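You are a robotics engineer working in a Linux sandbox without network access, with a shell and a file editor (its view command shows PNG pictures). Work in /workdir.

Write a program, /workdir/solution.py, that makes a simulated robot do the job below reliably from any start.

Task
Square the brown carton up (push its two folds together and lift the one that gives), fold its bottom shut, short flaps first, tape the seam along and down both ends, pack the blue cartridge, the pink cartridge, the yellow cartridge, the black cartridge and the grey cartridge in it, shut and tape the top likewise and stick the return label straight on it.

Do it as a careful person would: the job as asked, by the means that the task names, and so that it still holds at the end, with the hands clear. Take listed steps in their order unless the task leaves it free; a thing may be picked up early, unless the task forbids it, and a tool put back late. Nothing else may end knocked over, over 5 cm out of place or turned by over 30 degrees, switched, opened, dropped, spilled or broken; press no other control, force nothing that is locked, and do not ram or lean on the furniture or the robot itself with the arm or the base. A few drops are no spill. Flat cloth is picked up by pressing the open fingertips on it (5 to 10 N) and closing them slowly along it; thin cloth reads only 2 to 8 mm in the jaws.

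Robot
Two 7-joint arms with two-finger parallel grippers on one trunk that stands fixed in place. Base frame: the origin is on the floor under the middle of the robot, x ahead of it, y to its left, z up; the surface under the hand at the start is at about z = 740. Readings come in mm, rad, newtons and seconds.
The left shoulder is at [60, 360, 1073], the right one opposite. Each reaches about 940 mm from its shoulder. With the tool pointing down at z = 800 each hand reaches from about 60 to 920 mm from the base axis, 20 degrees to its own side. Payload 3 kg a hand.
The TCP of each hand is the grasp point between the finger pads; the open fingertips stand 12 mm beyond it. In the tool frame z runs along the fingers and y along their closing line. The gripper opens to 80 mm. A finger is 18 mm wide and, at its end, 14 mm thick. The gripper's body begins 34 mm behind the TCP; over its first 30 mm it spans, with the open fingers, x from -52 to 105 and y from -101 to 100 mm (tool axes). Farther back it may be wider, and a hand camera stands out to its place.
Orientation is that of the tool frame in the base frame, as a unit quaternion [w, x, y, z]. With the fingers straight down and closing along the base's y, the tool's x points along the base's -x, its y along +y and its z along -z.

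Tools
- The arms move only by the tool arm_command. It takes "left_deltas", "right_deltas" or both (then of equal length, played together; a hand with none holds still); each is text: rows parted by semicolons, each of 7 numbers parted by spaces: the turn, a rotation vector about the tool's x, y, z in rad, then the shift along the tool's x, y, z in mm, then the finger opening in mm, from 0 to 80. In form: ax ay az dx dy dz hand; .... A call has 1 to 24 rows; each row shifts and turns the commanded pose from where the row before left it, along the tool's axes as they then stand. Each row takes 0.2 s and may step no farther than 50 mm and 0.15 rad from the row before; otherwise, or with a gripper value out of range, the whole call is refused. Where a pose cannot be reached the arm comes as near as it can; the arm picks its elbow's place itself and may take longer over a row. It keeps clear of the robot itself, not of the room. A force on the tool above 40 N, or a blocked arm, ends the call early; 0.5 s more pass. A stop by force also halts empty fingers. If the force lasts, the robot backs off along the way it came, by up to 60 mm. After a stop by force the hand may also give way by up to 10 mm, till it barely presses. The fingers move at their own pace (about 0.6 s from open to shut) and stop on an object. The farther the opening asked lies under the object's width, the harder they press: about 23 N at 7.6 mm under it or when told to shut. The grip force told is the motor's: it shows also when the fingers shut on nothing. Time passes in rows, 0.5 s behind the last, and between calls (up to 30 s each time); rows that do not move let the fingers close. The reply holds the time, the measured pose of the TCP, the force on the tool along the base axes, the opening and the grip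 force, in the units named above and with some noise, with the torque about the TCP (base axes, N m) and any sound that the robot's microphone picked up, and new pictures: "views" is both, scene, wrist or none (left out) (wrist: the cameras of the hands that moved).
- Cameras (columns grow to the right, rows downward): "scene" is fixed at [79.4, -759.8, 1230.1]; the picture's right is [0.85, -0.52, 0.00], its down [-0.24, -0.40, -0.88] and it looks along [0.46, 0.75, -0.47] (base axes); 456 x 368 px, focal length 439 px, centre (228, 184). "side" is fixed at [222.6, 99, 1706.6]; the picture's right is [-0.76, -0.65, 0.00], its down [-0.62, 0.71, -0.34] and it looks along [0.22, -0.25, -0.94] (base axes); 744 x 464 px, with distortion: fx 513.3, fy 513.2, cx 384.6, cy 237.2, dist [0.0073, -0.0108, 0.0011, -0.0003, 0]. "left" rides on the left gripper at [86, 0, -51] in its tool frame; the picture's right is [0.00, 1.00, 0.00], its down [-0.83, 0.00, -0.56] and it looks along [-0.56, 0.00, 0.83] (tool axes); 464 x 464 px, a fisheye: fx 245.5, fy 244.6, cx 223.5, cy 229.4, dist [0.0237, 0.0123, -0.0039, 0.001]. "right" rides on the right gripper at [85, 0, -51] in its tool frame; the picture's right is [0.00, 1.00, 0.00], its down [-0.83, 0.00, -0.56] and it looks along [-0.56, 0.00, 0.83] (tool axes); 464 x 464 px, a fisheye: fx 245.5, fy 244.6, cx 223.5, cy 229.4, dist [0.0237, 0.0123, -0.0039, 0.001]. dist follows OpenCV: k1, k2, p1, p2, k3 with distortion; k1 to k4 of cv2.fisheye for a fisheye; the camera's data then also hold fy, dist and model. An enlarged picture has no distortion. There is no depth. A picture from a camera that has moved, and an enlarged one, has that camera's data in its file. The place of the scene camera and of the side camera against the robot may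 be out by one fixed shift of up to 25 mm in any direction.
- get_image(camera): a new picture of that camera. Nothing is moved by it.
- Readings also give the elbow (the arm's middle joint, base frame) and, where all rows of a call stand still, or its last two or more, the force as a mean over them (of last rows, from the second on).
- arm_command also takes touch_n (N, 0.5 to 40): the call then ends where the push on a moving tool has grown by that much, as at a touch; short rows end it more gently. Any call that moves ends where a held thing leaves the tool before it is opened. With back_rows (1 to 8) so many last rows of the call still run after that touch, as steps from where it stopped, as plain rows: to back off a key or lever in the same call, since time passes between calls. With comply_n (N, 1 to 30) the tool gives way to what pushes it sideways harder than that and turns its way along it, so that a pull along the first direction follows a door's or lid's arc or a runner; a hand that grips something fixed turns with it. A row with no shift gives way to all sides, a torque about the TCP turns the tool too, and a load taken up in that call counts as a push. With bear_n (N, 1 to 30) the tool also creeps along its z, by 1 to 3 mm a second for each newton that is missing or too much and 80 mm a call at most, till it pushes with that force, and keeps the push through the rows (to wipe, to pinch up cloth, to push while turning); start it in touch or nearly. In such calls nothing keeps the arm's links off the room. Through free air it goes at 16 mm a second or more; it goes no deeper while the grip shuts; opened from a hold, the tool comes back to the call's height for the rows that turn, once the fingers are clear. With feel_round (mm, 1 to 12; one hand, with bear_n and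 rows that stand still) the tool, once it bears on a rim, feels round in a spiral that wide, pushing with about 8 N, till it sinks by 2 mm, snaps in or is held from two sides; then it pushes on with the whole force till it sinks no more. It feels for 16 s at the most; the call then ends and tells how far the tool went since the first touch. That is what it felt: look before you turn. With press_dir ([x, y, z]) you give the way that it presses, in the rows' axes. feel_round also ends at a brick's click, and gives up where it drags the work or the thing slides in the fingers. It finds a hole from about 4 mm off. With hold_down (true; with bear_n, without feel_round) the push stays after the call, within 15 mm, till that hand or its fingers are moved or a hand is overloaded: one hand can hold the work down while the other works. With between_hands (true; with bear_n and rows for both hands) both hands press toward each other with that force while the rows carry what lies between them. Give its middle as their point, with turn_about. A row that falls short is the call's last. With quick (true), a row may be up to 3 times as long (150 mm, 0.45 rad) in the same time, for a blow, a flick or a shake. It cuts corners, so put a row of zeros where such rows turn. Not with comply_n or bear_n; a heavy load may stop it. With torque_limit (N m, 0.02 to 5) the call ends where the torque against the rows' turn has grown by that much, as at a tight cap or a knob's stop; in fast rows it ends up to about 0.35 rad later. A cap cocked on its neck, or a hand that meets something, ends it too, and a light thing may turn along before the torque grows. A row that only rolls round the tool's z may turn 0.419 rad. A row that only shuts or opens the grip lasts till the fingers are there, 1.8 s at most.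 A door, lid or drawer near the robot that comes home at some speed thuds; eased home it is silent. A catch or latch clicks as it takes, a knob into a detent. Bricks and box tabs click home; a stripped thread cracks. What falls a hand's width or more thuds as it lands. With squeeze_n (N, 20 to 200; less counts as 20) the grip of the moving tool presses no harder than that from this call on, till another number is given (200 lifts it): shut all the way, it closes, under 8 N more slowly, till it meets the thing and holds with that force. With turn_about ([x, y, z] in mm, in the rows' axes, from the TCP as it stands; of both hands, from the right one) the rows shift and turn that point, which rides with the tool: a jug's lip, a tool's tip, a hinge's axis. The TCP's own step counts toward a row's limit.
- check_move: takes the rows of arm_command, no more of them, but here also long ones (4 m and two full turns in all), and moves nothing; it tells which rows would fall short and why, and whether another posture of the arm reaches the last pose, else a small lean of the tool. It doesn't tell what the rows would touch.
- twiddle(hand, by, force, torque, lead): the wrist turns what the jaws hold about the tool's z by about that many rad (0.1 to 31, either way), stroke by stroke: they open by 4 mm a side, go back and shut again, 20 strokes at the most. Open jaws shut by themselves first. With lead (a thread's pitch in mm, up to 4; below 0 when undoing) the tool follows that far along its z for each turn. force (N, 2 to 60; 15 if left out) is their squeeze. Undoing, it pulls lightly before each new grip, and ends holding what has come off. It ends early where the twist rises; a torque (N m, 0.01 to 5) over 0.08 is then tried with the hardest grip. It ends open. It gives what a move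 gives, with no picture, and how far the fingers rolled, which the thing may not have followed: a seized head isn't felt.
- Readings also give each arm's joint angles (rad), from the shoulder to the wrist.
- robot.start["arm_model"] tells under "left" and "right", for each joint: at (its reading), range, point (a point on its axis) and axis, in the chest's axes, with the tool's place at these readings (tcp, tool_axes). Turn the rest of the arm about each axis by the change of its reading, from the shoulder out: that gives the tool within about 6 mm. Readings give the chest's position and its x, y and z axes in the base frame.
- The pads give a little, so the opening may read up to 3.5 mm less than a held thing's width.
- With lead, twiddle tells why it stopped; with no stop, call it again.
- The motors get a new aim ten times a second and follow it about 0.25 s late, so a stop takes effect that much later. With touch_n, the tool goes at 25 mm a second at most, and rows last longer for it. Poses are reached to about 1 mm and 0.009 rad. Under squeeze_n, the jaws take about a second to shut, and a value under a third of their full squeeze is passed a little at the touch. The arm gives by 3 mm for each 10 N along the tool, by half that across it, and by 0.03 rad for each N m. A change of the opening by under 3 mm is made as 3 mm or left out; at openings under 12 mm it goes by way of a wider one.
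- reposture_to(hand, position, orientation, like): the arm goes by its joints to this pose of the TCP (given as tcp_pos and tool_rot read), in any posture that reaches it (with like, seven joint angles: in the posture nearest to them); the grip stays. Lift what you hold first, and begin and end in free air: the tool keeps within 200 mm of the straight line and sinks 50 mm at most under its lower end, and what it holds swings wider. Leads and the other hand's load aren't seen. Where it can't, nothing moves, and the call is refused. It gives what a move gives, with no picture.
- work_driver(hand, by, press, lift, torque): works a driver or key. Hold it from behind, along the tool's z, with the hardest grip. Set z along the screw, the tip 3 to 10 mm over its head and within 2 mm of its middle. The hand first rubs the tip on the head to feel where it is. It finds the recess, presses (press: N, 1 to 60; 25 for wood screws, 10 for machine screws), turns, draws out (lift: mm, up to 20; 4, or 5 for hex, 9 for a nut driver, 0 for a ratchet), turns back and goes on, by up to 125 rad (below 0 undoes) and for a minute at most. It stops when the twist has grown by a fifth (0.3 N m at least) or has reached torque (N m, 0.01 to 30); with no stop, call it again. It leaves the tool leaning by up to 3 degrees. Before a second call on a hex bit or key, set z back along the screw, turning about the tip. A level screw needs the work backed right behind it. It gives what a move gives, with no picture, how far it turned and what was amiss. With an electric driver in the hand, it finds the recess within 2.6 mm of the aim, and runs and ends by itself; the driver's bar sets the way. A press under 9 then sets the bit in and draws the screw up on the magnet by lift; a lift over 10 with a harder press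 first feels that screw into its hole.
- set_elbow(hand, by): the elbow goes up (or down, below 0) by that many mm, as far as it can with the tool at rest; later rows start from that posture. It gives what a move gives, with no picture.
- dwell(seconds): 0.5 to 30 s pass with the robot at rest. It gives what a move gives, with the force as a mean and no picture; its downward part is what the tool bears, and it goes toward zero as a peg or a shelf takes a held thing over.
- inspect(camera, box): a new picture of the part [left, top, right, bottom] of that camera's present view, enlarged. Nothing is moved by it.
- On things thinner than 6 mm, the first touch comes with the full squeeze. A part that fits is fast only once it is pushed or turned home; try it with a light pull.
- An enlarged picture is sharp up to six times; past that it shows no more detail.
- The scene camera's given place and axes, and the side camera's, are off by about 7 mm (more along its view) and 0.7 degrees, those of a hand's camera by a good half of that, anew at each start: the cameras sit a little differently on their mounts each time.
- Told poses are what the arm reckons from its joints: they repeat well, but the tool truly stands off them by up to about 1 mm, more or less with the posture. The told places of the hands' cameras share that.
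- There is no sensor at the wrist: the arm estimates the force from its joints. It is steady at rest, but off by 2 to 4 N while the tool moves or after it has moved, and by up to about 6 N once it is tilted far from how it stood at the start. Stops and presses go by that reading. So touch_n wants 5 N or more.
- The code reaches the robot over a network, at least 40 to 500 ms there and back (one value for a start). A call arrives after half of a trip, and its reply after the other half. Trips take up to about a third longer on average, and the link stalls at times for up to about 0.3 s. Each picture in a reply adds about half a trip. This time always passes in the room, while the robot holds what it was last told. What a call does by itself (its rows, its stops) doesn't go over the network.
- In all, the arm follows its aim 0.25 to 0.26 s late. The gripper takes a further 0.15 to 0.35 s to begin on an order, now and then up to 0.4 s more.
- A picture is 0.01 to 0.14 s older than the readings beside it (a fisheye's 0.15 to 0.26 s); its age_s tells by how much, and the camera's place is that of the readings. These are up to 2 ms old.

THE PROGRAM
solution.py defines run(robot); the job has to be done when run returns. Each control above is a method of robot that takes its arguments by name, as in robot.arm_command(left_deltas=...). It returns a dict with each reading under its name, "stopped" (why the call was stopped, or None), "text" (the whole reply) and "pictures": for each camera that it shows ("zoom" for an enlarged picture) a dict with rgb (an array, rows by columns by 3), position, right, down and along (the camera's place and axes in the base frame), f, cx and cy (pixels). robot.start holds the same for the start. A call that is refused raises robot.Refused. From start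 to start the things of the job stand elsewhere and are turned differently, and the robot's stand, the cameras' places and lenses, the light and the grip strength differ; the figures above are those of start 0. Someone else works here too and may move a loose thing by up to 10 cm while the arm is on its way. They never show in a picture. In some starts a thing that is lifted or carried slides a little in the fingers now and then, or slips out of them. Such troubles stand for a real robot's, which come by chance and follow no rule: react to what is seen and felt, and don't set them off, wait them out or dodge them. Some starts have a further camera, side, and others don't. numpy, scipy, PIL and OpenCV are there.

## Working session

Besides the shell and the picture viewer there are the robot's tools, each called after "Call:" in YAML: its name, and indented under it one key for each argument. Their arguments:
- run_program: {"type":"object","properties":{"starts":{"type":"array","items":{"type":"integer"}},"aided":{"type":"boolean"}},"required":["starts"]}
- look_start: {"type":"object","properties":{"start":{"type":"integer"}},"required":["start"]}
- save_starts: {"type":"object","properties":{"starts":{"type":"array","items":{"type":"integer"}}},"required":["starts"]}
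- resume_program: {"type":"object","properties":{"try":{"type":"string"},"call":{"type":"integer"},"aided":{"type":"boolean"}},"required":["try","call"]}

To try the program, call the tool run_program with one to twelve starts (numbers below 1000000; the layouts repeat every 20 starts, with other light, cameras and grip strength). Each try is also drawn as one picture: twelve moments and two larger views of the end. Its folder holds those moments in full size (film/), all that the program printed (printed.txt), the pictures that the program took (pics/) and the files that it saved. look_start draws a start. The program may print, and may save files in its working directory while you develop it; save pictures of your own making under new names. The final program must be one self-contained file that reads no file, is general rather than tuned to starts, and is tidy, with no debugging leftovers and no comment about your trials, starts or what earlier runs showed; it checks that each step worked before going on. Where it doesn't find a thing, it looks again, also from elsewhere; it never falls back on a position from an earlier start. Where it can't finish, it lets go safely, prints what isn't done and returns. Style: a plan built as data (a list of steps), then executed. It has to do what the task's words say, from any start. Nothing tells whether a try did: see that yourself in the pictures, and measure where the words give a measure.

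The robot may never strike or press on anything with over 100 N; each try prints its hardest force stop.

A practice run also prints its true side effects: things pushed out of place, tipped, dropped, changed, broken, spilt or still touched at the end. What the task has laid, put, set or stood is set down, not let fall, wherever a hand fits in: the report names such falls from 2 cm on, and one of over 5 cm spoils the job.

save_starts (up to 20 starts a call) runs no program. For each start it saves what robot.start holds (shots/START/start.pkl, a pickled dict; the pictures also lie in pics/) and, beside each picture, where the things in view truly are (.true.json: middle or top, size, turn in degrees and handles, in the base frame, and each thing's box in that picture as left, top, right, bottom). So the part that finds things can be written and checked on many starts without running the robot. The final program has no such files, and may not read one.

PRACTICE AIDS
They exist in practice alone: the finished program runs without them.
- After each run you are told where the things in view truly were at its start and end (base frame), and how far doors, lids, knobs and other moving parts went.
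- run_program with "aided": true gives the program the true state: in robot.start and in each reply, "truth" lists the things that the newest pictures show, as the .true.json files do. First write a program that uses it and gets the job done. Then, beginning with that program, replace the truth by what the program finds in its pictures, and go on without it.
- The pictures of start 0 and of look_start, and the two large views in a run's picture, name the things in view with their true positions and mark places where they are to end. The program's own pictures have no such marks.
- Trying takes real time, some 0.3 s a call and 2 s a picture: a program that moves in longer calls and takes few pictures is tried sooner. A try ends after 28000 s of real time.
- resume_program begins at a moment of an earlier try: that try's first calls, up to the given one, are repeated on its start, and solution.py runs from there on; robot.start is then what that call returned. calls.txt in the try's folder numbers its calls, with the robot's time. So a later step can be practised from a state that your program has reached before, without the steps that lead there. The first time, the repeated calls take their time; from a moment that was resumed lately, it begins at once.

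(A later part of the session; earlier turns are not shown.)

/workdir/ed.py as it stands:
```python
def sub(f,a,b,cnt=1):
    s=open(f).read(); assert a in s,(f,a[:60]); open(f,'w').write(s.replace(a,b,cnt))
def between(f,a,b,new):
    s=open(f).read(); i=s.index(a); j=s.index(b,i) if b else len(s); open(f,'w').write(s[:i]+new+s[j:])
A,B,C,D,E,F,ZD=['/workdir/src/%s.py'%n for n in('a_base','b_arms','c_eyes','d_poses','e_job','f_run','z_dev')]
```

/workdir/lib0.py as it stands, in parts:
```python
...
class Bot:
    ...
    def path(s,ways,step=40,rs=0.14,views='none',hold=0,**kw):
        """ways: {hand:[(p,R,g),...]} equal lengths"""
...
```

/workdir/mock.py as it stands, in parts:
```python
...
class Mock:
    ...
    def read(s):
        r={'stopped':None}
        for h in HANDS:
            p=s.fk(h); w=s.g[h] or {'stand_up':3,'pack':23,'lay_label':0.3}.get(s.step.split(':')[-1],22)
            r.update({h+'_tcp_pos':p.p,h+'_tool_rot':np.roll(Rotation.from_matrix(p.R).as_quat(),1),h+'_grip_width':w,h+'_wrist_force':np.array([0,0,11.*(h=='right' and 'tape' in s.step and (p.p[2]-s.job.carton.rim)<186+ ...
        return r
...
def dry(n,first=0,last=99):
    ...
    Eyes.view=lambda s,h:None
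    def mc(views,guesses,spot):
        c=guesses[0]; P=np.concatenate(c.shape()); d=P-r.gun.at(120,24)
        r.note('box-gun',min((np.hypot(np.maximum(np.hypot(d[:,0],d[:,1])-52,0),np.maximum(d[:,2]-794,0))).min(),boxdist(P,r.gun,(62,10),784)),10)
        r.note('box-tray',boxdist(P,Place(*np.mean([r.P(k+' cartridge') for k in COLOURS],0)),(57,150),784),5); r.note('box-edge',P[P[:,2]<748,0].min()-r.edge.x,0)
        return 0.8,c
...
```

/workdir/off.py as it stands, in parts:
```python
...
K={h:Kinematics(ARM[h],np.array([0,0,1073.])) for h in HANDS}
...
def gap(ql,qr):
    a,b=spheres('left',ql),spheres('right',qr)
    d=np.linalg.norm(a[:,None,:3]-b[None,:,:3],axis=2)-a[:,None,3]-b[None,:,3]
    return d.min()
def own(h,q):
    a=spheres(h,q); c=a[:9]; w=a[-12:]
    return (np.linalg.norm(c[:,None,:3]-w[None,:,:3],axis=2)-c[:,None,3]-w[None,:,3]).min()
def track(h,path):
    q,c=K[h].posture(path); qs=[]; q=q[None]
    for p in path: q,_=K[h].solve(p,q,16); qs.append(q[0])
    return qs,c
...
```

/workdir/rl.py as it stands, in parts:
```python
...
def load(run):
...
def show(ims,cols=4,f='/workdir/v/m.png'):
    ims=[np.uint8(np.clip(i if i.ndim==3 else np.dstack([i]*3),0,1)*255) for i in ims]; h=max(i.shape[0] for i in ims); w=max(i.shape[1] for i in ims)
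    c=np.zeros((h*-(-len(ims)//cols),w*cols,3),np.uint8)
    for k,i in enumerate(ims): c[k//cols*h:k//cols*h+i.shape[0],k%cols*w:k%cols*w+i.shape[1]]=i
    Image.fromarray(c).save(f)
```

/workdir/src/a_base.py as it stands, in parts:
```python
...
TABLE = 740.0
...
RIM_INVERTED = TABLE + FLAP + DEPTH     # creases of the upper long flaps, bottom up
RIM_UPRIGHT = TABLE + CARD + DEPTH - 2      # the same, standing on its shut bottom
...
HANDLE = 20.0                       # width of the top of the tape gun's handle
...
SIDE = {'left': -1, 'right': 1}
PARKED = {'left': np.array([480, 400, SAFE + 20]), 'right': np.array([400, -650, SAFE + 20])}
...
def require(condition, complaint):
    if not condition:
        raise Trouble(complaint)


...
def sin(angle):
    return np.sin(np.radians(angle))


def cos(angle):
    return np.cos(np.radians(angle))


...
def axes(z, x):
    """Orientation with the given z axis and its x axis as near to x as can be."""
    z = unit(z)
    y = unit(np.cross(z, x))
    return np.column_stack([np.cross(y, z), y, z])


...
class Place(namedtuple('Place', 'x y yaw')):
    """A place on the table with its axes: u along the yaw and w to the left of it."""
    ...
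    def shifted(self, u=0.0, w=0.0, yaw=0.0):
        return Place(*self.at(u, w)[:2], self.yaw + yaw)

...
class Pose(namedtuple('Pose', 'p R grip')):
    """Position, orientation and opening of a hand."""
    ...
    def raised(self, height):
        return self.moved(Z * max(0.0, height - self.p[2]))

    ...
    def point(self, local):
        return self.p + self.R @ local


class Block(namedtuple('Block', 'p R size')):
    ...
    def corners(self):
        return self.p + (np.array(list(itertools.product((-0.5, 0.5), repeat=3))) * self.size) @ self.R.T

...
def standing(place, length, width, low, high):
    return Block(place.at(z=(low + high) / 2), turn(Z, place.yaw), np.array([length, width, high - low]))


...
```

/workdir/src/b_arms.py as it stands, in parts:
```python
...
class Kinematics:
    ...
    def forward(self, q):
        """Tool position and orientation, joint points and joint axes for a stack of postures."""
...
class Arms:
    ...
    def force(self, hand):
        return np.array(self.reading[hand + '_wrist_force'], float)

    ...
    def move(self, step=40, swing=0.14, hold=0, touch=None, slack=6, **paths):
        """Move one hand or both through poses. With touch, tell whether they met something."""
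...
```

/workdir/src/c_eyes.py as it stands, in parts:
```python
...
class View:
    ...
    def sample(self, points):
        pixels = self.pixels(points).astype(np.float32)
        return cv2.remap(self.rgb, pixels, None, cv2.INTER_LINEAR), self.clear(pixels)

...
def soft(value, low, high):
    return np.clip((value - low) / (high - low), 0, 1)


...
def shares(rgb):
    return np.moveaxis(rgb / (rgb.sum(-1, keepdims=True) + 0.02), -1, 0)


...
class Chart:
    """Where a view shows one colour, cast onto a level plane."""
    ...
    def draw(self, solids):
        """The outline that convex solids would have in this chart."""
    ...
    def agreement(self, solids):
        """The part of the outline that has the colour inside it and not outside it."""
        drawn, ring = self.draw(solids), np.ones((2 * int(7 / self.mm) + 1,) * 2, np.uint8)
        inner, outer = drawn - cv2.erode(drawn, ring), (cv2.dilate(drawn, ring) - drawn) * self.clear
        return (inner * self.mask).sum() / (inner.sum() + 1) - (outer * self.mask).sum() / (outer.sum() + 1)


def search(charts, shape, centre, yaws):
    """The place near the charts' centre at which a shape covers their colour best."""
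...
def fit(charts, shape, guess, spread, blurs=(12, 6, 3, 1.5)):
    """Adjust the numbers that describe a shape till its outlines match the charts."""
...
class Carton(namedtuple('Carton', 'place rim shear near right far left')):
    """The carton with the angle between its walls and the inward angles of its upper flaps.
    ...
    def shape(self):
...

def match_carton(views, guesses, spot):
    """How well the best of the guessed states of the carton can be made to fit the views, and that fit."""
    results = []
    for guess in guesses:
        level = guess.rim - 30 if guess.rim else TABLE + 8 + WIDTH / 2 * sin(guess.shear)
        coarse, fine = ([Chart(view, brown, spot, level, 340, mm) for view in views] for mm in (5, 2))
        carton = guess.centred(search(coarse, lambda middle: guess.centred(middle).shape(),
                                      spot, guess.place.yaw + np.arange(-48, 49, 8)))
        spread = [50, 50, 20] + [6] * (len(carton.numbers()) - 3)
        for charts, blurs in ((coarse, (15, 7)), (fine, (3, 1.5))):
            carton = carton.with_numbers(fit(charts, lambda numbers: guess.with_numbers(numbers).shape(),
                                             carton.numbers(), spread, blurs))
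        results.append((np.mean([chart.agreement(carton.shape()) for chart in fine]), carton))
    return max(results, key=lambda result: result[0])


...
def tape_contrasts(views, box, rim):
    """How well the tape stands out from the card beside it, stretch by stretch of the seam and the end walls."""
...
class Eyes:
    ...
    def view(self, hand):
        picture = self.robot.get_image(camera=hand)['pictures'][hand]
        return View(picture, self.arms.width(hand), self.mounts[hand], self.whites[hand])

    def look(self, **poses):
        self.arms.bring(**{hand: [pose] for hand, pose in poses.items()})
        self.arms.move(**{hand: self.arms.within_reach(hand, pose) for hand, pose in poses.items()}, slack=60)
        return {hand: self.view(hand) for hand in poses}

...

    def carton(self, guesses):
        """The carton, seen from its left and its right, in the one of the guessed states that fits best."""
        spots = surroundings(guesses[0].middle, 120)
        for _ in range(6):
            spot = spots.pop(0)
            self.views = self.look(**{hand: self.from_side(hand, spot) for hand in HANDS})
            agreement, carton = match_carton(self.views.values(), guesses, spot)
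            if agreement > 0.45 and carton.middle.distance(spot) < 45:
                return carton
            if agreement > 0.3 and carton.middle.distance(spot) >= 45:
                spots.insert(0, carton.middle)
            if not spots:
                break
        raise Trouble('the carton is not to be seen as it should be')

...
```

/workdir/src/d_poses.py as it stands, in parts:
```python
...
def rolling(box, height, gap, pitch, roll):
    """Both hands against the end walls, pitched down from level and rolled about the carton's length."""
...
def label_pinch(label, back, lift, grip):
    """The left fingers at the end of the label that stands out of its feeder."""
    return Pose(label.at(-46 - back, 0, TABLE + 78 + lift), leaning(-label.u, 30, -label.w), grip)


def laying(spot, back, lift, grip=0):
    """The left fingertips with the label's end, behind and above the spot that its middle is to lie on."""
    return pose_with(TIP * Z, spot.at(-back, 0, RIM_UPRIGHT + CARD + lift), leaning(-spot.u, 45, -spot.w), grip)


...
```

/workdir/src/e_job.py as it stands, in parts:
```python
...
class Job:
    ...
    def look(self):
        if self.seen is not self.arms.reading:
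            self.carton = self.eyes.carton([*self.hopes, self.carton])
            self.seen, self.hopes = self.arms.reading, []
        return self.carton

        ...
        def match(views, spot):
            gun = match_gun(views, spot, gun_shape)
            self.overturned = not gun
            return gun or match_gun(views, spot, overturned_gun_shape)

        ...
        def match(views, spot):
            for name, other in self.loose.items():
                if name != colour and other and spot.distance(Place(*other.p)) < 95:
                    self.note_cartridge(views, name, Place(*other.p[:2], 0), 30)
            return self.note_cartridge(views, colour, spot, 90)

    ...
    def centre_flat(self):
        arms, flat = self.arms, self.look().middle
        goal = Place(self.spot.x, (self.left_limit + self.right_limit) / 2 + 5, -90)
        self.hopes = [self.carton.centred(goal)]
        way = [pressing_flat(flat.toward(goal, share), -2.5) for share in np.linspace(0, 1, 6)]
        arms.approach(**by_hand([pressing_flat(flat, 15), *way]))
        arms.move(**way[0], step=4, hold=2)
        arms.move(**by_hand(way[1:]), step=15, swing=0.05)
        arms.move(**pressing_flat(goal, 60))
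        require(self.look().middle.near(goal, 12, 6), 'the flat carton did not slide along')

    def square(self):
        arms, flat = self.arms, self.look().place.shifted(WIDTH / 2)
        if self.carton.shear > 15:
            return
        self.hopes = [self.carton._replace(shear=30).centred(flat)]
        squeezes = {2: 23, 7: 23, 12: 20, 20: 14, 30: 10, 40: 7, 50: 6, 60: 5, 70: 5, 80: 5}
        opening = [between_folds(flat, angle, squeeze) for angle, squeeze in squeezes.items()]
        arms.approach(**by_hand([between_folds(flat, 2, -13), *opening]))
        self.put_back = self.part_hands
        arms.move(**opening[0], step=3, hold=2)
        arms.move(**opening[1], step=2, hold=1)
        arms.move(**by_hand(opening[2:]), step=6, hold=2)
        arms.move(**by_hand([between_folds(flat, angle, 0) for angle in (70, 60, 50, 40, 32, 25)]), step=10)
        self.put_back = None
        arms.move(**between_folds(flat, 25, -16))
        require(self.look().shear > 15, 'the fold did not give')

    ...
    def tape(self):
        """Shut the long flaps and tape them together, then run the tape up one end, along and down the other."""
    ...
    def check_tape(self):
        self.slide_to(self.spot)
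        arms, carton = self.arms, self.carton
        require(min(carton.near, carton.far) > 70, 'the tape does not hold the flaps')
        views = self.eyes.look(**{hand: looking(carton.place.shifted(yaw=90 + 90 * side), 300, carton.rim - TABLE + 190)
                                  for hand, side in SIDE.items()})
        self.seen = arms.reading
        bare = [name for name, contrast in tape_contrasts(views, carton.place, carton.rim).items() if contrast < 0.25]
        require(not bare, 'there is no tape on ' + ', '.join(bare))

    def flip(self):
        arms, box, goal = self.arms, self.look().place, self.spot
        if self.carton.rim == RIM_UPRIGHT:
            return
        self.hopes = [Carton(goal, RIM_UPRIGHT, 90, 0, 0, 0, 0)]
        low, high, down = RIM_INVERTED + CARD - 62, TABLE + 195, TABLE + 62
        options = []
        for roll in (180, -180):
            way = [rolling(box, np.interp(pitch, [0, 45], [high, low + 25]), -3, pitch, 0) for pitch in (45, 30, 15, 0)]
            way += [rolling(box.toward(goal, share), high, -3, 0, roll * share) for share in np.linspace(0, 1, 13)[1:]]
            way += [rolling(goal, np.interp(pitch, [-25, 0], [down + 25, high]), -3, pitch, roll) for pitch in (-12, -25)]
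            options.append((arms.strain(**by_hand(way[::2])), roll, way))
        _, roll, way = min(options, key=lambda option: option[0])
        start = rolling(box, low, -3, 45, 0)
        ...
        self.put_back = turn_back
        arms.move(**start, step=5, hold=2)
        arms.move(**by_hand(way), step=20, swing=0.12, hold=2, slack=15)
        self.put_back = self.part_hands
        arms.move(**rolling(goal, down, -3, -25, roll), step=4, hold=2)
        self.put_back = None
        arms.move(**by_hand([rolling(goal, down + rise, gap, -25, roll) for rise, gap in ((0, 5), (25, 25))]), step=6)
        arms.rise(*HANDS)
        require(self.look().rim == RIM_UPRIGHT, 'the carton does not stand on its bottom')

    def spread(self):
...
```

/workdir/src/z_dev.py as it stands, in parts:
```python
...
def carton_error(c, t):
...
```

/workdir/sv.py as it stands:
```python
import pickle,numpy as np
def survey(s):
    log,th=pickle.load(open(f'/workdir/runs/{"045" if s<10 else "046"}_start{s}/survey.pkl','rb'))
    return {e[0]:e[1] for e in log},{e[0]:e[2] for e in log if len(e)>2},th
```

```bash
cd /workdir && cat > w1.py <<'E'
import sys,glob,re
for d in sorted(sum((glob.glob('runs/%s*'%a) for a in sys.argv[1:]),[])):
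    c=None; n=0; t=0; rec=[]
    for l in open(d+'/printed.txt'):
        l=re.sub(r'\[ +','[',re.sub(' +',' ',l.strip()))
        if re.match('#(8|21) ',l): n=0; t=1; step=l.split()[0]; F=[]
        elif l.startswith('#'): t=0
        if ' carton 0.' in l: c=l
        if t and ' droop ' in l:
            n+=1
            if n==2: rec.append('%s %s %s | %s'%(d[5:].replace('_start',':'),step,re.sub(r'^\d+ carton \S+ | L.*S\d+ \d+','',c),re.sub(r'^\d+ ','',l)))
        m=re.match(r'\d+ tape (.*)',l)
        if m and rec: print('MISS' if int(m.group(1).split()[12])<3 else 'ok  ',len(rec),rec[-1]); rec=[]
E
python3 w1.py 095 096 097
```

```text
ok   1 095:20 #8 (435 -324 -141) s89 err 0.5 0.8 0.1 | wall 89 51 53 88 92 | droop 1.0 true -0.2 c [-31.5 17.1 0.9] grasp 53.3
ok   1 095:36 #8 (578 -330 -176) s88 err -0.6 -0.3 0.5 | wall 88 52 53 90 89 | droop 1.1 true 0.2 c [-32.6 17.9 0.8] grasp 52.3
ok   1 095:36 #21 (580 -330 -177) s92 err -0.9 -0.6 -0.1 | wall ? 35 34 89 88 | droop 0.7 true 0.4 c [-32.1 17.4 1.6] grasp 54.0
ok   1 095:37 #8 (480 -330 -149) s87 err 0.9 -0.1 -0.2 | wall 87 52 53 89 89 | droop 2.8 true 1.7 c [-31.6 17. 2. ] grasp 53.0
ok   1 095:37 #21 (481 -330 -149) s93 err 1.0 -0.9 -0.0 | wall 88 33 33 89 88 | droop 3.4 true 1.2 c [-31.3 16.9 0.6] grasp 52.1
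ok   1 095:38 #8 (434 -318 -140) s88 err 1.5 0.8 0.1 | wall 88 52 53 89 91 | droop 0.2 true 0.6 c [-32.6 17.2 1.5] grasp 51.9
ok   1 095:39 #8 (433 -324 -141) s87 err -1.0 -0.6 0.1 | wall 87 53 53 89 89 | droop 1.1 true 0.1 c [-31.6 17.4 1.5] grasp 52.1
ok   1 095:39 #21 (434 -324 -141) s92 err -1.4 -1.1 0.5 | wall 88 35 33 88 88 | droop 1.3 true 0.6 c [-30.7 16.6 1.6] grasp 54.3
MISS 1 096:34 #8 (484 -330 -149) s87 err -0.2 1.0 -0.5 | wall 88 52 53 89 90 | droop 1.4 true 0.4 c [-37.4 17.1 2.2] grasp 49.0
MISS 1 096:34 #8 (483 -331 -149) s87 err 0.3 0.7 -0.3 | wall 88 90 90 90 90 | droop -0.1 true -1.2 c [-34. 17.1 0.9] grasp 51.1
MISS 1 096:34 #8 (484 -331 -150) s87 err -0.3 1.5 -0.6 | wall 88 90 90 90 90 | droop 0.5 true -0.0 c [-35.4 17.6 2.1] grasp 48.5
MISS 1 096:34 #8 (483 -331 -150) s87 err -0.2 1.5 -0.7 | wall 88 90 89 90 90 | droop -0.0 true -1.0 c [-34.9 17.1 -0.1] grasp 49.3
MISS 1 096:43 #8 (580 -331 -177) s88 err -0.2 0.7 0.2 | wall 88 52 53 89 89 | droop 0.9 true 0.4 c [-33.4 16.8 1.1] grasp 51.1
ok   1 096:43 #8 (580 -330 -177) s88 err -1.0 -0.4 0.5 | wall 87 90 90 90 90 | droop 0.8 true -0.3 c [-33.5 16.7 0.4] grasp 53.3
ok   1 096:43 #21 (580 -329 -178) s93 err -1.1 -0.6 -0.3 | wall ? 35 33 88 90 | droop 1.8 true 0.7 c [-32.1 17.7 0.2] grasp 53.4
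ok   1 097:34 #8 (483 -329 -149) s87 err -0.8 -0.2 0.0 | wall 88 51 53 89 90 | droop 1.8 true -0.0 c [-33.9 16.9 0.9] grasp 51.7
ok   1 097:38 #8 (434 -268 -134) s88 err 0.5 -1.0 0.1 | wall 87 52 53 89 89 | droop 1.4 true 0.5 c [-32.2 17.2 1.6] grasp 52.0
ok   1 097:38 #21 (435 -268 -134) s93 err 1.0 0.1 0.0 | wall 88 31 37 89 89 | droop 1.6 true 0.1 c [-31.6 17.3 2. ] grasp 52.6
MISS 1 097:40 #8 (435 -269 -134) s87 err -2.4 0.7 0.1 | wall 87 53 53 89 91 | droop 4.7 true -0.3 c [-31.1 17.2 1. ] grasp 53.4
MISS 1 097:40 #8 (435 -268 -134) s87 err -2.6 0.5 0.5 | wall 88 90 90 90 91 | droop 5.3 true -0.3 c [-31.4 16.8 1.6] grasp 53.8
ok   3 097:40 #8 (437 -271 -132) s87 err -1.9 0.8 0.6 | wall 88 90 90 90 90 | droop 4.6 true -0.2 c [-29.4 17.6 1.3] grasp 55.2
ok   1 097:40 #21 (436 -269 -134) s92 err -1.9 0.2 0.2 | wall 88 37 29 88 89 | droop 1.4 true 0.6 c [-31.6 17.7 1.9] grasp 54.5
ok   1 097:41 #8 (435 -329 -141) s87 err -1.0 -1.1 0.1 | wall 88 52 53 91 88 | droop 0.6 true 0.3 c [-31.3 16.8 1.1] grasp 52.9
ok   1 097:41 #21 (435 -329 -141) s91 err -0.4 -0.4 0.7 | wall 88 36 31 87 91 | droop 1.2 true 0.4 c [-31.8 16.9 0.9] grasp 53.6
ok   1 097:42 #8 (436 -310 -138) s87 err -0.0 1.0 0.6 | wall 87 52 53 89 90 | droop 3.6 true -0.2 c [-31.3 17.1 0.9] grasp 52.1
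ok   1 097:42 #21 (436 -311 -139) s93 err 0.2 1.3 0.2 | wall 88 33 34 88 90 | droop 2.3 true 0.5 c [-32.1 17.2 1.6] grasp 52.0
ok   1 097:43 #8 (580 -331 -177) s88 err -0.5 1.0 1.1 | wall 87 51 53 89 90 | droop 0.9 true 0.5 c [-34. 17.6 0.6] grasp 51.8
ok   1 097:43 #21 (581 -331 -178) s93 err -1.7 1.2 -0.2 | wall ? 30 36 88 89 | droop 1.3 true 1.8 c [-33.5 17.3 1.9] grasp 53.0
ok   1 097:44 #8 (479 -311 -147) s88 err 0.5 -0.5 -0.9 | wall 87 51 53 89 90 | droop 1.2 true 0.2 c [-30.8 17.3 1.3] grasp 52.0
ok   1 097:45 #8 (435 -330 -141) s88 err -0.6 -0.6 -0.1 | wall 88 51 53 89 90 | droop 1.0 true 0.1 c [-29.9 17.7 1.2] grasp 55.7
ok   1 097:45 #21 (435 -330 -141) s92 err 0.3 -0.8 -0.5 | wall 89 31 36 87 90 | droop 1.8 true 0.7 c [-33. 17.2 1.8] grasp 51.6
ok   1 097:46 #8 (478 -322 -148) s87 err -1.9 -1.5 0.4 | wall 88 51 53 89 90 | droop 0.7 true 0.2 c [-31.1 16.8 0.8] grasp 54.8
ok   1 097:46 #21 (479 -321 -147) s93 err -1.5 -1.8 0.6 | wall 88 31 37 88 90 | droop 0.5 true 0.8 c [-31.9 17.2 2.1] grasp 54.6
ok   1 097:48 #8 (435 -331 -141) s87 err -0.1 1.0 0.0 | wall 88 51 53 89 91 | droop 0.7 true -0.1 c [-32.9 16.6 0.9] grasp 51.4
ok   1 097:48 #21 (436 -330 -142) s92 err -0.0 0.2 -0.6 | wall 88 36 31 88 90 | droop 1.0 true 1.3 c [-32.7 16.6 2.3] grasp 51.1
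ok   2 097:49 #8 (436 -327 -141) s91 err -0.1 -0.0 0.3 | wall 91 53 46 89 90 | droop 4.7 true 0.6 c [-31.6 17.1 1.7] grasp 52.2
ok   1 097:49 #21 (436 -327 -141) s89 err 0.0 0.5 -0.3 | wall 91 34 34 89 88 | droop 2.8 true 0.2 c [-32.4 17. 1.4] grasp 52.6
ok   1 097:53 #8 (435 -228 -129) s87 err -0.6 -0.1 0.5 | wall 87 53 53 92 89 | droop 3.3 true -0.0 c [-30.3 16.6 0.4] grasp 54.0
MISS 1 097:53 #21 (436 -228 -129) s92 err -0.3 -0.5 0.5 | wall 88 39 26 90 88 | droop 6.0 true 0.2 c [-30.8 16.9 -0. ] grasp 53.9
MISS 1 097:53 #21 (435 -228 -129) s91 err -0.7 -0.2 0.5 | wall 88 90 90 90 90 | droop 5.3 true 0.3 c [-30. 17.1 0.7] grasp 55.3
ok   1 097:53 #21 (436 -228 -130) s92 err -0.8 -1.1 0.5 | wall 88 90 90 90 90 | droop 1.2 true -0.1 c [-29.7 17.6 0.5] grasp 56.2
```

```bash
cd /workdir && cat > dr1.py <<'E'
from rl import *
ims=[]
for run,idx in (('097_start40',[1,2]),('097_start53',[5,6]),('097_start49',[1]),('097_start42',[2]),('097_start41',[0,2])):
    L=[e for e in load(run) if e[0]=='gun_droop']
    for i in idx:
        ims.append(L[i][1][0].rgb[200:464,60:400]*0.8); print(run,i,round(L[i][3],1))
show(ims,4)
E
python3 dr1.py
```

```text
097_start40 1 0.9
097_start40 2 4.7
097_start53 5 1.7
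097_start53 6 6.0
097_start49 1 5.2
097_start42 2 3.6
097_start41 0 0.4
097_start41 2 0.6
```

View /workdir/v/m.png

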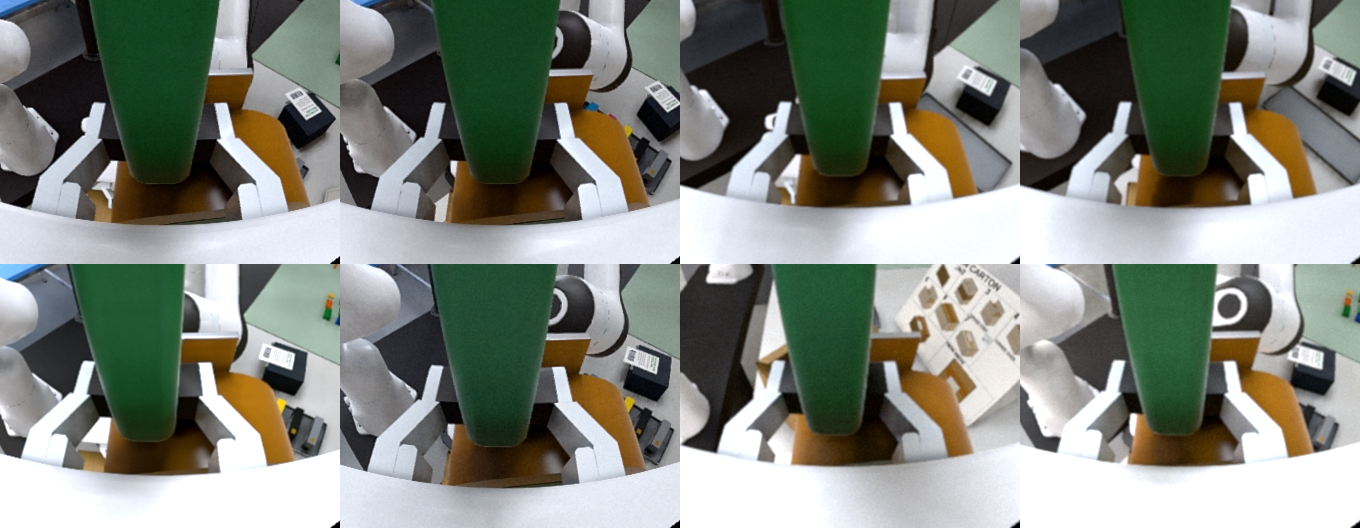

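```bash
cd /workdir && cat > dr2.py <<'E'
from rl import *
import pickle
if not os.path.exists('v/droops.pkl'):
    D=[]
    for d in sorted(glob.glob('runs/08[5-9]*')+glob.glob('runs/09*')):
        try: L=[e for e in load(d[5:]) if e[0]=='gun_droop']
        except Exception as x: continue
        txt=[l for l in open(d+'/printed.txt') if ' droop ' in l]
        for e,l in zip(L,txt):
            m=re.search(r'true (\S+)',l)
            if not m: continue
            v=e[1][0]; T=v.told; c=np.array([[0,1,0],[-sin(56),0,-cos(56)],[-cos(56),0,sin(56)]]).T; R=T@c.T
            P=Pose(v.picture['position']-R@[85,0,-51],R,0)
            pts=np.array([[P.point((x,y,-13)) for y in np.arange(-29.9,30,0.2)] for x in (66,70,74)])
            D.append((d[5:],float(m.group(1)),e[3],v.sample(pts)[0]))
    pickle.dump(D,open('v/droops.pkl','wb'))
D=pickle.load(open('v/droops.pkl','rb'))
def new(rgb):
    width=0.1
    for part in (rgb[:,149::-1],rgb[:,150:]):
        r,g,_=shares(part); paint=soft(g-r,0.04,0.12)*soft(part[...,1]-part[...,0],0.015,0.04)
        handle=np.minimum.accumulate(np.maximum(soft(g-r,0.04,0.12),soft(part[...,0],0.06,0.03)),1)
        width+=np.median(np.maximum.accumulate((paint*handle)[:,::-1],1).sum(1))*0.2
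    return np.degrees(np.arctan(0.46*(1-HANDLE/width)))
T=np.array([(t,o,new(rgb)) for n,t,o,rgb in D]); print(len(T))
for k in (1,2):
    e=(T[:,k]-T[:,0])[abs(T[:,0])<3]; print(np.percentile(e,[0,5,50,95,100]))
for (n,*_),t in zip(D,T):
    if abs(t[0])>3 or abs(t[2]-t[0]-0.5)>1.6: print(n,t)
E
python3 dr2.py
```

```text
271
[-0.49 -0.12  0.93  2.73  5.81]
[-1.44 -0.99 -0.19  0.73  1.26]
085_start28 [ 1.1   0.68 -0.08]
091_start31 [5.   5.4  3.85]
095_start34 [ 11.3  -78.17  11.93]
095_start34 [ 8.1  11.07  8.59]
095_start34 [15.5   6.61 14.42]
095_start34 [19.4  18.1  12.98]
095_start34 [ 10.9  -23.75  12.19]
095_start34 [5.5  7.54 5.45]
095_start34 [ 11.7  -89.41  12.92]
095_start34 [11.3  16.18 12.88]
095_start38 [ 0.6   0.23 -0.59]
095_start39 [1.3  0.97 0.19]
096_start34 [ 0.9   0.88 -0.45]
096_start34 [ 0.7   1.66 -0.43]
096_start34 [ 0.6   0.69 -0.59]
096_start34 [-0.    0.47 -1.44]
096_start43 [6.1  6.35 5.77]
097_start40 [3.8  5.66 3.94]
097_start40 [1.7  1.53 0.55]
097_start43 [1.8  1.31 0.63]
097_start46 [ 0.8   0.45 -0.37]
```

```bash
cd /workdir && python3 - <<'E'
from ed import *
between(C,"        rgb = view.sample(points)[0]\n        r, g, _ = shares(rgb)\n        handle","    return np.degrees(np.arctan(0.46","""        rgb = view.sample(points)[0]
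        r, g, _ = shares(rgb)
        tint, dark = soft(g - r, 0.04, 0.12), soft(rgb[..., 0], 0.06, 0.03)     # its middle is dark where it is too near
        paint = np.minimum.accumulate(np.maximum(tint, dark), 1) * tint * soft(rgb[..., 1] - rgb[..., 0], 0.015, 0.04)
        width += np.median(np.maximum.accumulate(paint[:, ::-1], 1).sum(1)) * 0.2
""")
E
cat > fl1.py <<'E'
from rl import *
for d in sorted(glob.glob('runs/09[5-7]*')):
    L=[e for e in load(d[5:]) if e[0]=='match_carton']; out=[]
    for k,(n,V,a,r,t) in enumerate(L):
        c=r[1]; f=t.get('brown carton')
        if not f or not c.rim: continue
        up=f['centre'][2]<830
        if (not up and c.near>70) or (up and (abs(c.near)<20 or c.rim>900) and c.left<30+100*(c.rim>900)):
            x=list(tape_contrasts({v.hand:v for v in V},c.place,RIM_INVERTED).values())
            out.append('%s%.2f/%.2f'%('U' if up else 'I',np.median(x[:12]),np.percentile(x[:12],20)))
    print(d[5:],*out)
E
python3 fl1.py
```

```text
095_start20 I1.05/0.93 I1.11/0.84 U0.85/0.73
095_start34
095_start36 I0.71/0.25 I0.75/0.31 U0.80/0.63
095_start37 I1.11/0.79 I1.20/0.87 U0.83/0.66
095_start38 I1.27/1.14 I1.19/0.81 U0.91/0.70
095_start39 I1.07/0.86 I1.08/0.83 U0.86/0.74
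096_start34 I0.81/0.56 I0.91/0.61 I0.90/0.62 I0.81/0.56 I0.81/0.56 I0.91/0.63 I0.91/0.62 I0.81/0.55 I0.83/0.61 I0.93/0.70 I0.94/0.74 I0.91/0.62 I0.91/0.63 I0.80/0.54 I0.81/0.54 I0.91/0.65
096_start38
096_start41
096_start43 I0.91/0.34 I1.08/0.60 I1.05/0.54 I0.87/0.32 I0.86/0.32 I1.03/0.57 U0.71/0.62
096_start45
096_start48
096_start49
096_start53
097_start34 I0.81/0.55 I0.90/0.61 U0.90/0.79
097_start38 I1.20/1.10 I1.23/0.84 U0.97/0.65
097_start40 I1.15/1.10 I1.18/0.90 I1.18/0.86 I1.17/1.11 I1.19/1.11 I1.17/0.93 I1.17/0.92 I1.20/1.10 I1.18/1.09 I1.18/1.11 I1.22/1.09 I1.20/0.91 U0.98/0.86
097_start41 I1.04/0.81 I1.03/0.65 U0.81/0.64
097_start42 I1.00/0.85 I1.01/0.73 U0.84/0.76
097_start43 I0.93/0.36 I1.05/0.57 U0.75/0.62
097_start44 I1.14/1.00 I1.22/0.97 U0.86/0.75 U0.79/0.61 I1.16/0.98 I1.17/0.95 U0.90/0.70 U0.85/0.72 I1.17/0.98
097_start45 I1.19/1.03 I1.12/0.76 U0.66/0.42
097_start46 I1.03/0.75 I1.14/0.89 U0.86/0.70
097_start48 I1.13/1.03 I1.15/0.81 U0.72/0.49
097_start49 I1.22/1.09 I1.16/0.86 U0.85/0.79
097_start53 I1.22/1.04 I1.24/0.95 U1.03/0.90
```

```bash
cd /workdir && python3 - <<'E'
from ed import *
sub(E,"""        self.hopes = [Carton(goal, RIM_UPRIGHT, 90, 0, 0, 0, 0)]
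        low,""","""        low,""")
sub(E,"""        self.put_back = self.part_hands
        arms.move(**rolling(goal, down, -3, -25, roll), step=4, hold=2)""","""        require((arms.force('right') - arms.force('left')) @ goal.u > 4, 'the carton is no longer between the hands')
        self.put_back, self.carton = self.part_hands, Carton(goal, RIM_UPRIGHT, 90, 0, 0, 0, 0)
        arms.move(**rolling(goal, down, -3, -25, roll), step=4, hold=2)""")
sub(E,"""        require(self.look().rim == RIM_UPRIGHT, 'the carton does not stand on its bottom')
""","""        self.look()
""")
sub('mock.py',"np.array([0,0,11.*","('flip' in s.step)*np.array([0,-SIDE[h]*9.,0])+np.array([0,0,11.*")
E
sed -n '/^def grid/,/^class Carton/p' src/c_eyes.py; cat > ag1.py <<'E'
from rl import *
L=[e for e in load('097_start34') if e[0]=='match_carton']; ims=[]
for n,V,a,r,t in (L[-24],L[-23]):
    print(r[0],r[1])
    for v in V:
        ch=Chart(v,brown,r[1].place,r[1].rim-30,240,1.2); print(ch.agreement(r[1].shape())); ims+= [ch.rgb*0.8,np.dstack([ch.mask,ch.draw(r[1].shape()) if hasattr(ch,'draw') else ch.mask,ch.clear*0.3])]
show(ims,4)
E
python3 ag1.py; grep -ho 'carton 0\.[0-9]*' runs/09[5-7]*/printed.txt | sort | uniq -c | head -30 | awk '{printf "%s:%s ",$3,$1}'
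```

```text
def grid(place, z, half, mm):
    """Points of a level square about a place; rows run along its u and columns along its w."""
    steps = np.arange(-int(half / mm), int(half / mm) + 1) * mm
    return place.at(z=z) + steps[:, None, None] * place.u + steps[None, :, None] * place.w


class Chart:
    """Where a view shows one colour, cast onto a level plane."""

    def __init__(self, view, colour, place, z, half, mm):
        points = grid(place._replace(yaw=0), z, half, mm)
        self.rgb, clear = view.sample(points)
        self.view, self.p, self.R, self.corner, self.mm = view, view.p, view.R, points[0, 0], mm
        self.clear = clear.astype(np.float32)
        self.mask = colour(self.rgb) * self.clear

    def draw(self, solids):
        """The outline that convex solids would have in this chart."""
        canvas = np.zeros(np.multiply(self.mask.shape, 3), np.uint8)
        for corners in solids:
            rays = (corners - self.view.p) @ self.view.R @ self.R.T
            hits = self.p + rays * (self.corner[2] - self.p[2]) / np.minimum(rays[:, 2:], -1)
            outline = np.int32(((hits - self.corner)[:, 1::-1] / self.mm * 3 + 1) * 16)
            cv2.fillConvexPoly(canvas, cv2.convexHull(outline), 255, shift=4)
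        return cv2.resize(canvas, self.mask.shape, interpolation=cv2.INTER_AREA) * self.clear / 255

    def misfit(self, solids, blur):
        stride = max(1, int(blur / self.mm))
        errors = cv2.GaussianBlur(self.draw(solids) - self.mask, None, blur / self.mm)
        return errors[::stride, ::stride].ravel() * stride * self.mm

    def agreement(self, solids):
        """The part of the outline that has the colour inside it and not outside it."""
        drawn, ring = self.draw(solids), np.ones((2 * int(7 / self.mm) + 1,) * 2, np.uint8)
        inner, outer = drawn - cv2.erode(drawn, ring), (cv2.dilate(drawn, ring) - drawn) * self.clear
        return (inner * self.mask).sum() / (inner.sum() + 1) - (outer * self.mask).sum() / (outer.sum() + 1)


def search(charts, shape, centre, yaws):
    """The place near the charts' centre at which a shape covers their colour best."""
    best = -np.inf, centre
    for yaw in yaws:
        score = 0
        for chart in charts:
            drawn = chart.draw(shape(centre._replace(yaw=yaw)))
            pattern = 2 * drawn - cv2.dilate(drawn, np.ones((2 * int(15 / chart.mm) + 1,) * 2, np.uint8))
            score = score + cv2.filter2D(chart.mask - 0.4 * chart.clear, -1, pattern, borderType=cv2.BORDER_CONSTANT)
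        spot = np.unravel_index(score.argmax(), score.shape)
        if score[spot] > best[0]:
            best = score[spot], Place(*(chart.corner[:2] + np.multiply(spot, chart.mm)), yaw)
    return best[1]


def fit(charts, shape, guess, spread, blurs=(12, 6, 3, 1.5)):
    """Adjust the numbers that describe a shape till its outlines match the charts."""
    guess, spread = np.array(guess, float), np.array(spread, float)

    def errors(values, blur):
        solids = shape(values)
        return np.concatenate([chart.misfit(solids, blur) for chart in charts] + [(values - guess) / spread])

    values = guess
    for blur in blurs:
        for _ in range(4):
            steps = np.diag(np.minimum(spread / 3, max(1, blur / 3)))
            slopes = np.array([(errors(values + step, blur) - errors(values - step, blur)) / (2 * step.max())
                               for step in steps])
            change = -np.linalg.solve(slopes @ slopes.T, slopes @ errors(values, blur))
            values = values + change / max(1, np.abs(change).max() / (3 * blur))
            if np.abs(change).max() < blur / 8:
                break
    return values


def rectangle(view, centre, reach, size, z, mm, yaws):
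    """The level rectangle of a size that has the clearest edge on every side, as (contrast, place)."""
    length, width = np.int32(np.round(np.divide(size, 2 * mm)))
    step, found = max(1, round(2 / mm)), []
    for yaw in yaws:
        points = grid(centre._replace(yaw=yaw), z, reach + size[0] / 2 + 5, mm)
        rgb, clear = view.sample(points)
        image, cues = np.log(rgb + 0.05), []
        for axis, half, other in ((0, length, width), (1, width, length)):
            jump = (np.roll(image, step, axis) - np.roll(image, -step, axis)) * clear[..., None]
            along = 2 * int(other * 0.85) + 1
            edge = np.linalg.norm(cv2.blur(jump, (along, step | 1) if axis == 0 else (step | 1, along)), axis=-1)
            cues += [np.roll(edge, half, axis), np.roll(edge, -half, axis)]
        score = len(cues) / sum(1 / (cue + 0.01) for cue in cues)
        score *= np.linalg.norm(points - centre.at(z=z), axis=-1) <= reach
        found.append((score.max(), Place(*points.reshape(-1, 3)[score.argmax(), :2], yaw)))
    return max(found)


def table_edge(view, near):
    """The place on the table's front edge that is level with a place on it."""
    best = None
    for yaw in range(-12, 13):
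        points = grid(Place(near.x - 200, near.y, yaw), TABLE, 400, 3)
        rgb, clear = view.sample(points)
        light = np.log(rgb.sum(-1) + 0.05)
        rise = np.percentile((np.roll(light, -2, 0) - np.roll(light, 2, 0)) * clear, 40, axis=1)
        middle = points[:, len(points) // 2]
        rise *= (middle[:, 0] > 150) & (middle[:, 0] < near.x - 80)
        edges = np.flatnonzero((rise > 0.1) & (rise >= np.roll(rise, 1)) & (rise >= np.roll(rise, -1)))
        for row in edges[-1:]:
            option = round(middle[row, 0] / 30) + rise[row], Place(*middle[row, :2], yaw)
            best = max(best or option, option)
    require(best, "the table's edge is not to be seen")
    return best[1]


# ------------------------------------------------------------------ shapes of the things

def solid(origin, *edges):
    """The corners of a block that three edges span."""
    return origin + np.array(list(itertools.product((0, 1), repeat=3))) @ np.array(edges)


class Carton(namedtuple('Carton', 'place rim shear near right far left')):
0.4368331 Carton(place=Place(x=np.float64(481.7535207013665), y=np.float64(-256.7423255598355), yaw=np.float64(-111.82086449237191)), rim=843.5, shear=np.float64(92.19249811848786), near=np.float64(-93.5895845094731), right=np.float64(88.0), far=np.float64(-56.14818810142931), left=np.float64(88.0))
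0.44395974
0.43842417
0.49851748 Carton(place=Place(x=np.float64(481.9174683734912), y=np.float64(-256.29921492570026), yaw=np.float64(-111.91587390158469)), rim=843.5, shear=np.float64(92.2112000417713), near=np.float64(-94.82270839342249), right=np.float64(88.0), far=np.float64(-70.61705346079171), left=np.float64(98.2676784758458))
0.48382047
0.5163929
0.38:3 0.39:1 0.40:3 0.41:1 0.43:2 0.44:10 0.49:1 0.50:4 0.51:1 0.52:1 0.54:2 0.55:3 0.56:2 0.57:2 0.58:4 0.59:7 0.60:9 0.61:16 0.62:19 0.63:19 0.64:31 0.65:34 0.66:27 0.67:21 0.68:30 0.69:40 0.70:34 0.71:29 0.72:37 0.73:35 
```

View /workdir/v/m.png

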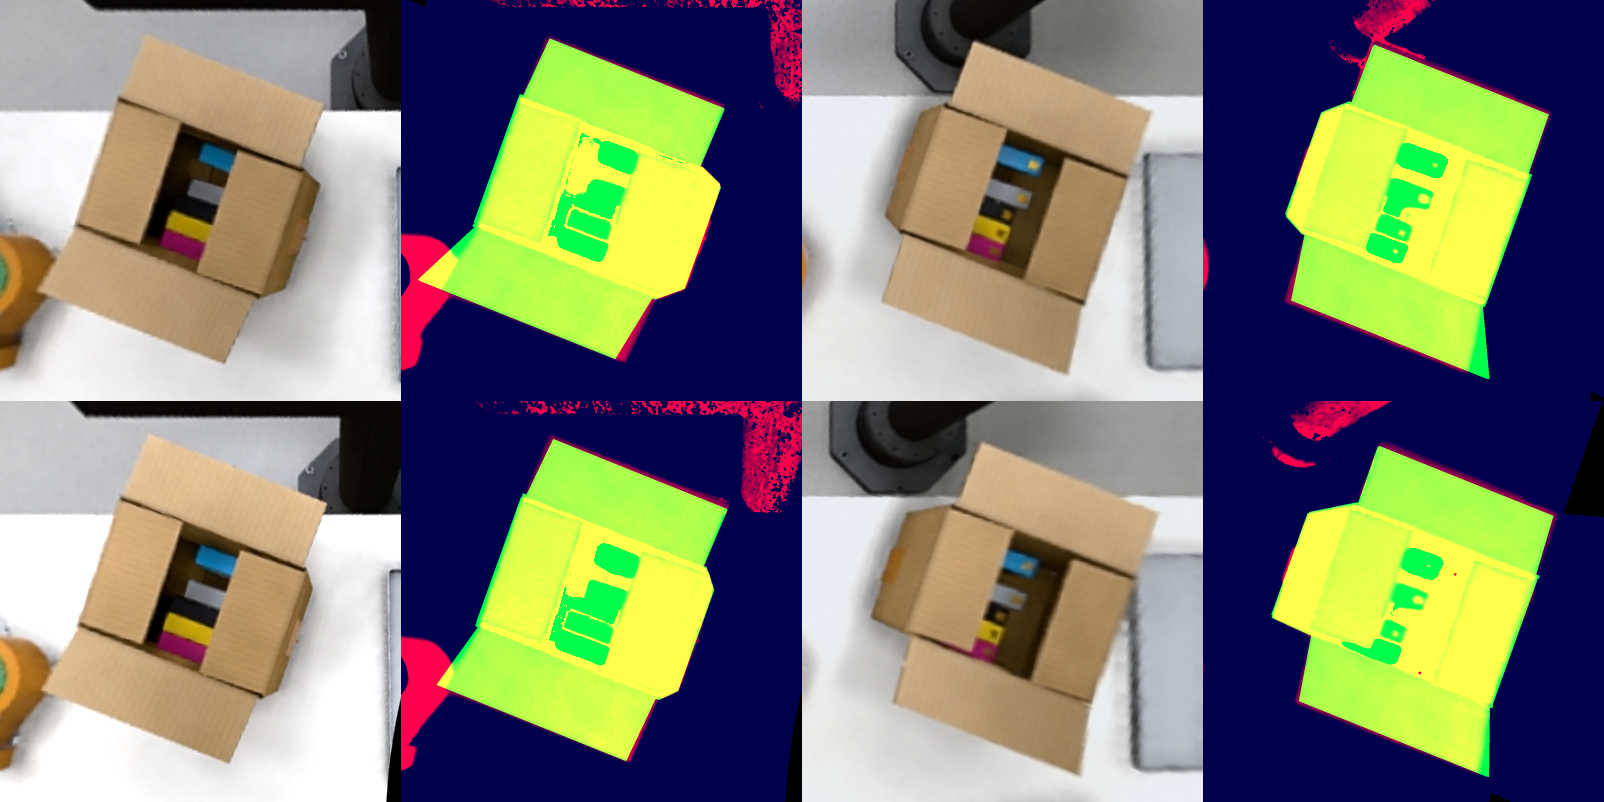

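```bash
cd /workdir && python3 - <<'E'
from ed import *
sub(C,'''def match_carton(views, guesses, spot):
    """How well the best of the guessed states of the carton can be made to fit the views, and that fit."""
''','''def match_carton(views, guesses, spot, gun):
    """How well the best of the guessed states of the carton can be made to fit the views, and that fit."""
''')
sub(C,"""        coarse, fine = ([Chart(view, brown, spot, level, 340, mm) for view in views] for mm in (5, 2))
""","""        coarse, fine = ([CardChart(view, spot, level, mm, gun) for view in views] for mm in (5, 2))
""")
sub(C,'''def search(charts''','''class CardChart(Chart):
    """A chart of brown card, however pale the light makes it, that leaves out the gun with its brown tape."""

    def __init__(self, view, place, z, mm, gun):
        super().__init__(view, brown, place, z, 340, mm)
        if gun:
            self.clear *= 1 - self.draw([standing(gun.shifted(150), 180, 160, TABLE, TABLE + 56).corners()])
        near = cv2.dilate(self.mask, np.ones((2 * int(5 / mm) + 1,) * 2, np.uint8))
        self.mask *= self.clear / np.maximum(near, 0.55)


def search(charts''')
sub(C,"    def carton(self, guesses):","    def carton(self, guesses, gun):")
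sub(C,"match_carton(self.views.values(), guesses, spot)","match_carton(self.views.values(), guesses, spot, gun)")
sub(E,"self.eyes.carton([*self.hopes, self.carton])","self.eyes.carton([*self.hopes, self.carton], self.gun)")
sub('mock.py',"def mc(views,guesses,spot):","def mc(views,guesses,spot,gun):")
E
cat > ag2.py <<'E'
from rl import *
import multiprocessing as mp,sys
def job(run):
    out=[]; gun=None; k=0
    for n,V,a,r,t in load(run):
        if n=='match_gun' and r: gun=r
        if n!='match_carton': continue
        k+=1
        if k%3!=len(run)%3 and r[0]>0.56: continue
        if run=='097_start34' and k>32 or run=='097_start44' and k>14: break
        s,c=match_carton(V,a[0],a[1],gun); row=[]
        for sc,cc in(r,(s,c)):
            e=carton_error(cc,t); m=re.findall(r'-?[\d.]+|\?',e)
            if len(m)<4: break
            m=[np.nan if x=='?' else float(x) for x in m]
            row.append([sc,*m[:3],min(abs(cc.shear-m[3]),abs(180-cc.shear-m[3])),np.abs(np.sort([cc.near,cc.far])-np.sort(m[4:6])).max() if cc.rim else 0])
        if len(row)==2: out.append((run,k,row))
    return out
if __name__=='__main__':
    with mp.Pool(2) as p: R=sum(p.map(job,[d[5:] for d in sorted(glob.glob('runs/097*')+glob.glob('runs/095*'))],1),[])
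    A=np.array([r[2] for r in R]); print(len(A))
    for j in(0,1): print(np.nanpercentile(A[:,j,0],[0,5,50]),'\n',np.nanpercentile(np.abs(A[:,j,1:]),[50,90,99,100],axis=0))
    for r in R:
        x=np.array(r[2][1])
        if x[0]<0.6 or abs(x[1:3]).max()>2.8 or x[5]>14: print(r[0],r[1],np.array(r[2]).ravel())
E
time python3 ag2.py
```

```text
140
[0.4  0.44 0.69] 
 [[ 0.7   0.5   0.3   0.44  1.87]
 [ 1.82  1.31  0.7   1.   21.01]
 [ 2.98  2.99  1.57  2.07 26.62]
 [ 3.1   3.8   2.3   2.28 29.22]]
[0.6  0.66 0.72] 
 [[ 0.7   0.5   0.3   0.57  1.84]
 [ 1.91  1.21  0.6   0.94  4.7 ]
 [ 2.9   2.04  0.9   1.4  25.2 ]
 [ 3.1   2.2   0.9   1.77 27.61]]
095_start36 11 [ 0.65 -0.8   0.3   0.3   0.7  18.03  0.71 -0.1   0.3   0.2   0.37 26.77]
095_start39 8 [ 0.72 -3.1  -0.1   0.    0.65  1.18  0.75 -3.1  -0.2  -0.    0.74  1.  ]
095_start39 11 [ 0.7  -3.1  -0.2  -0.4   1.08  3.93  0.72 -2.9  -0.1  -0.4   1.12  4.51]
097_start40 17 [ 0.8  -2.8   0.6   0.6   1.36  4.85  0.81 -2.9   0.6   0.6   1.28  1.69]
097_start41 26 [ 0.69 -1.5  -0.8   0.4   0.97 21.    0.7  -1.5  -0.8   0.4   1.1  21.  ]
097_start43 11 [ 0.66 -1.1   0.1   0.8   0.92 27.53  0.71 -0.2   0.2   0.7   0.44 27.61]
097_start53 29 [ 0.79 -0.8  -1.1   0.5   0.39 22.75  0.79 -0.6  -1.    0.5   0.2  22.75]
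real	1m15.251s
user	2m19.098s
sys	0m5.384s
```

```bash
cd /workdir && grep -h ' carton 0\.' runs/097_start41/printed.txt | sed -n 26p;  grep -h ' carton 0\.' runs/097_start53/printed.txt | sed -n 29p; grep -h ' carton 0\.' runs/097_start43/printed.txt | sed -n 11p; grep -h ' carton 0\.' runs/09[5-7]*/printed.txt | awk '$(NF-3)>=88 && $(NF-2)>=88' | grep -o 'L[0-9]* [0-9]*' | tr -d L | awk '{print ($1<$2?$1:$2)}' | sort -n | head -8 | xargs;  python3 - <<'E'
from ed import *
sub(E,"min(carton.near, carton.far) > 70, 'the tape","min(carton.near, carton.far) > 62, 'the tape")
E
cat > lr1.py <<'E'
from off import *
import re
label=Place(455,93,-11); spot=Place(435,-365,-114).shifted(w=-44)
pinch=[label_pinch(label,*w) for w in((19,22,40),(0,0,40),(-2,3,25),(-3,8,14),(-3,18,0),(-30,107,0))]
qs,c=track('left',[pinch[0].raised(1000)]+pinch+[pinch[-1].raised(1000)]); print(qs[-1],c)
arc=[laying(spot,np.sqrt(92**2-l**2)-50,l) for l in(72,62,50,40,30,20,12)]
g=[laying(spot,20,95).raised(1000),laying(spot,20,95),*arc]
q2,c=track('left',g); print(q2[0],c,K['left'].low,K['left'].high)
Q=np.linspace(qs[-1],q2[0],9); p=K['left'].forward(Q)[0]; print(p); qr=track('right',[Pose(PARKED['right'],axes(-Z,-X),0)])[0][0]
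print([round(own('left',q)) for q in Q],[round(gap(q,qr)) for q in Q])
E
python3 lr1.py; sed -n '586,592p' runs/097_start45/calls.txt | cut -c1-250
```

```text
    651 carton 0.69 (438 -329 -141) s91 L111 86 S90 90 err -1.5 -0.8 0.4 | wall 88 90 90 90 90
    682 carton 0.79 (436 -228 -130) s92 L113 86 S90 89 err -0.8 -1.1 0.5 | wall 88 90 90 90 90
    227 carton 0.66 (581 -330 -177) s88 L80 118 S90 113 err -1.1 0.1 0.8 | wall 87 90 90 90 90
71 79 80 80 80 81 82 82
[ 1.82 -0.73 -1.18  2.64 -1.44  0.85 -3.26] 0.8386896707139263
[ 1.01  0.58  0.    1.57  1.    0.77 -0.08] 5.311468007226989e-05 [-2.86 -1.73 -2.86  0.1  -2.86 -0.58 -3.65] [2.86 1.73 2.86 3.04 2.86 3.12 2.08]
[[ 439.29   96.05 1000.  ]
 [ 470.55   88.98 1051.46]
 [ 483.75   59.05 1093.7 ]
 [ 483.87    8.63 1118.62]
 [ 474.87  -56.3  1122.28]
 [ 459.54 -128.08 1105.55]
 [ 440.35 -199.42 1073.87]
 [ 420.77 -264.87 1035.73]
 [ 406.39 -321.08 1000.  ]]
[204, 242, 276, 309, 341, 370, 398, 423, 446] [409, 424, 407, 403, 375, 333, 258, 224, 198]
586 1258.6 s arm_command
587 1261.1 s arm_command
588 1262.3 s arm_command
589 1263.2 s arm_command
590 1266.0 s reposture_to
591 1268.8 s reposture_to
592 1271.8 s reposture_to
```

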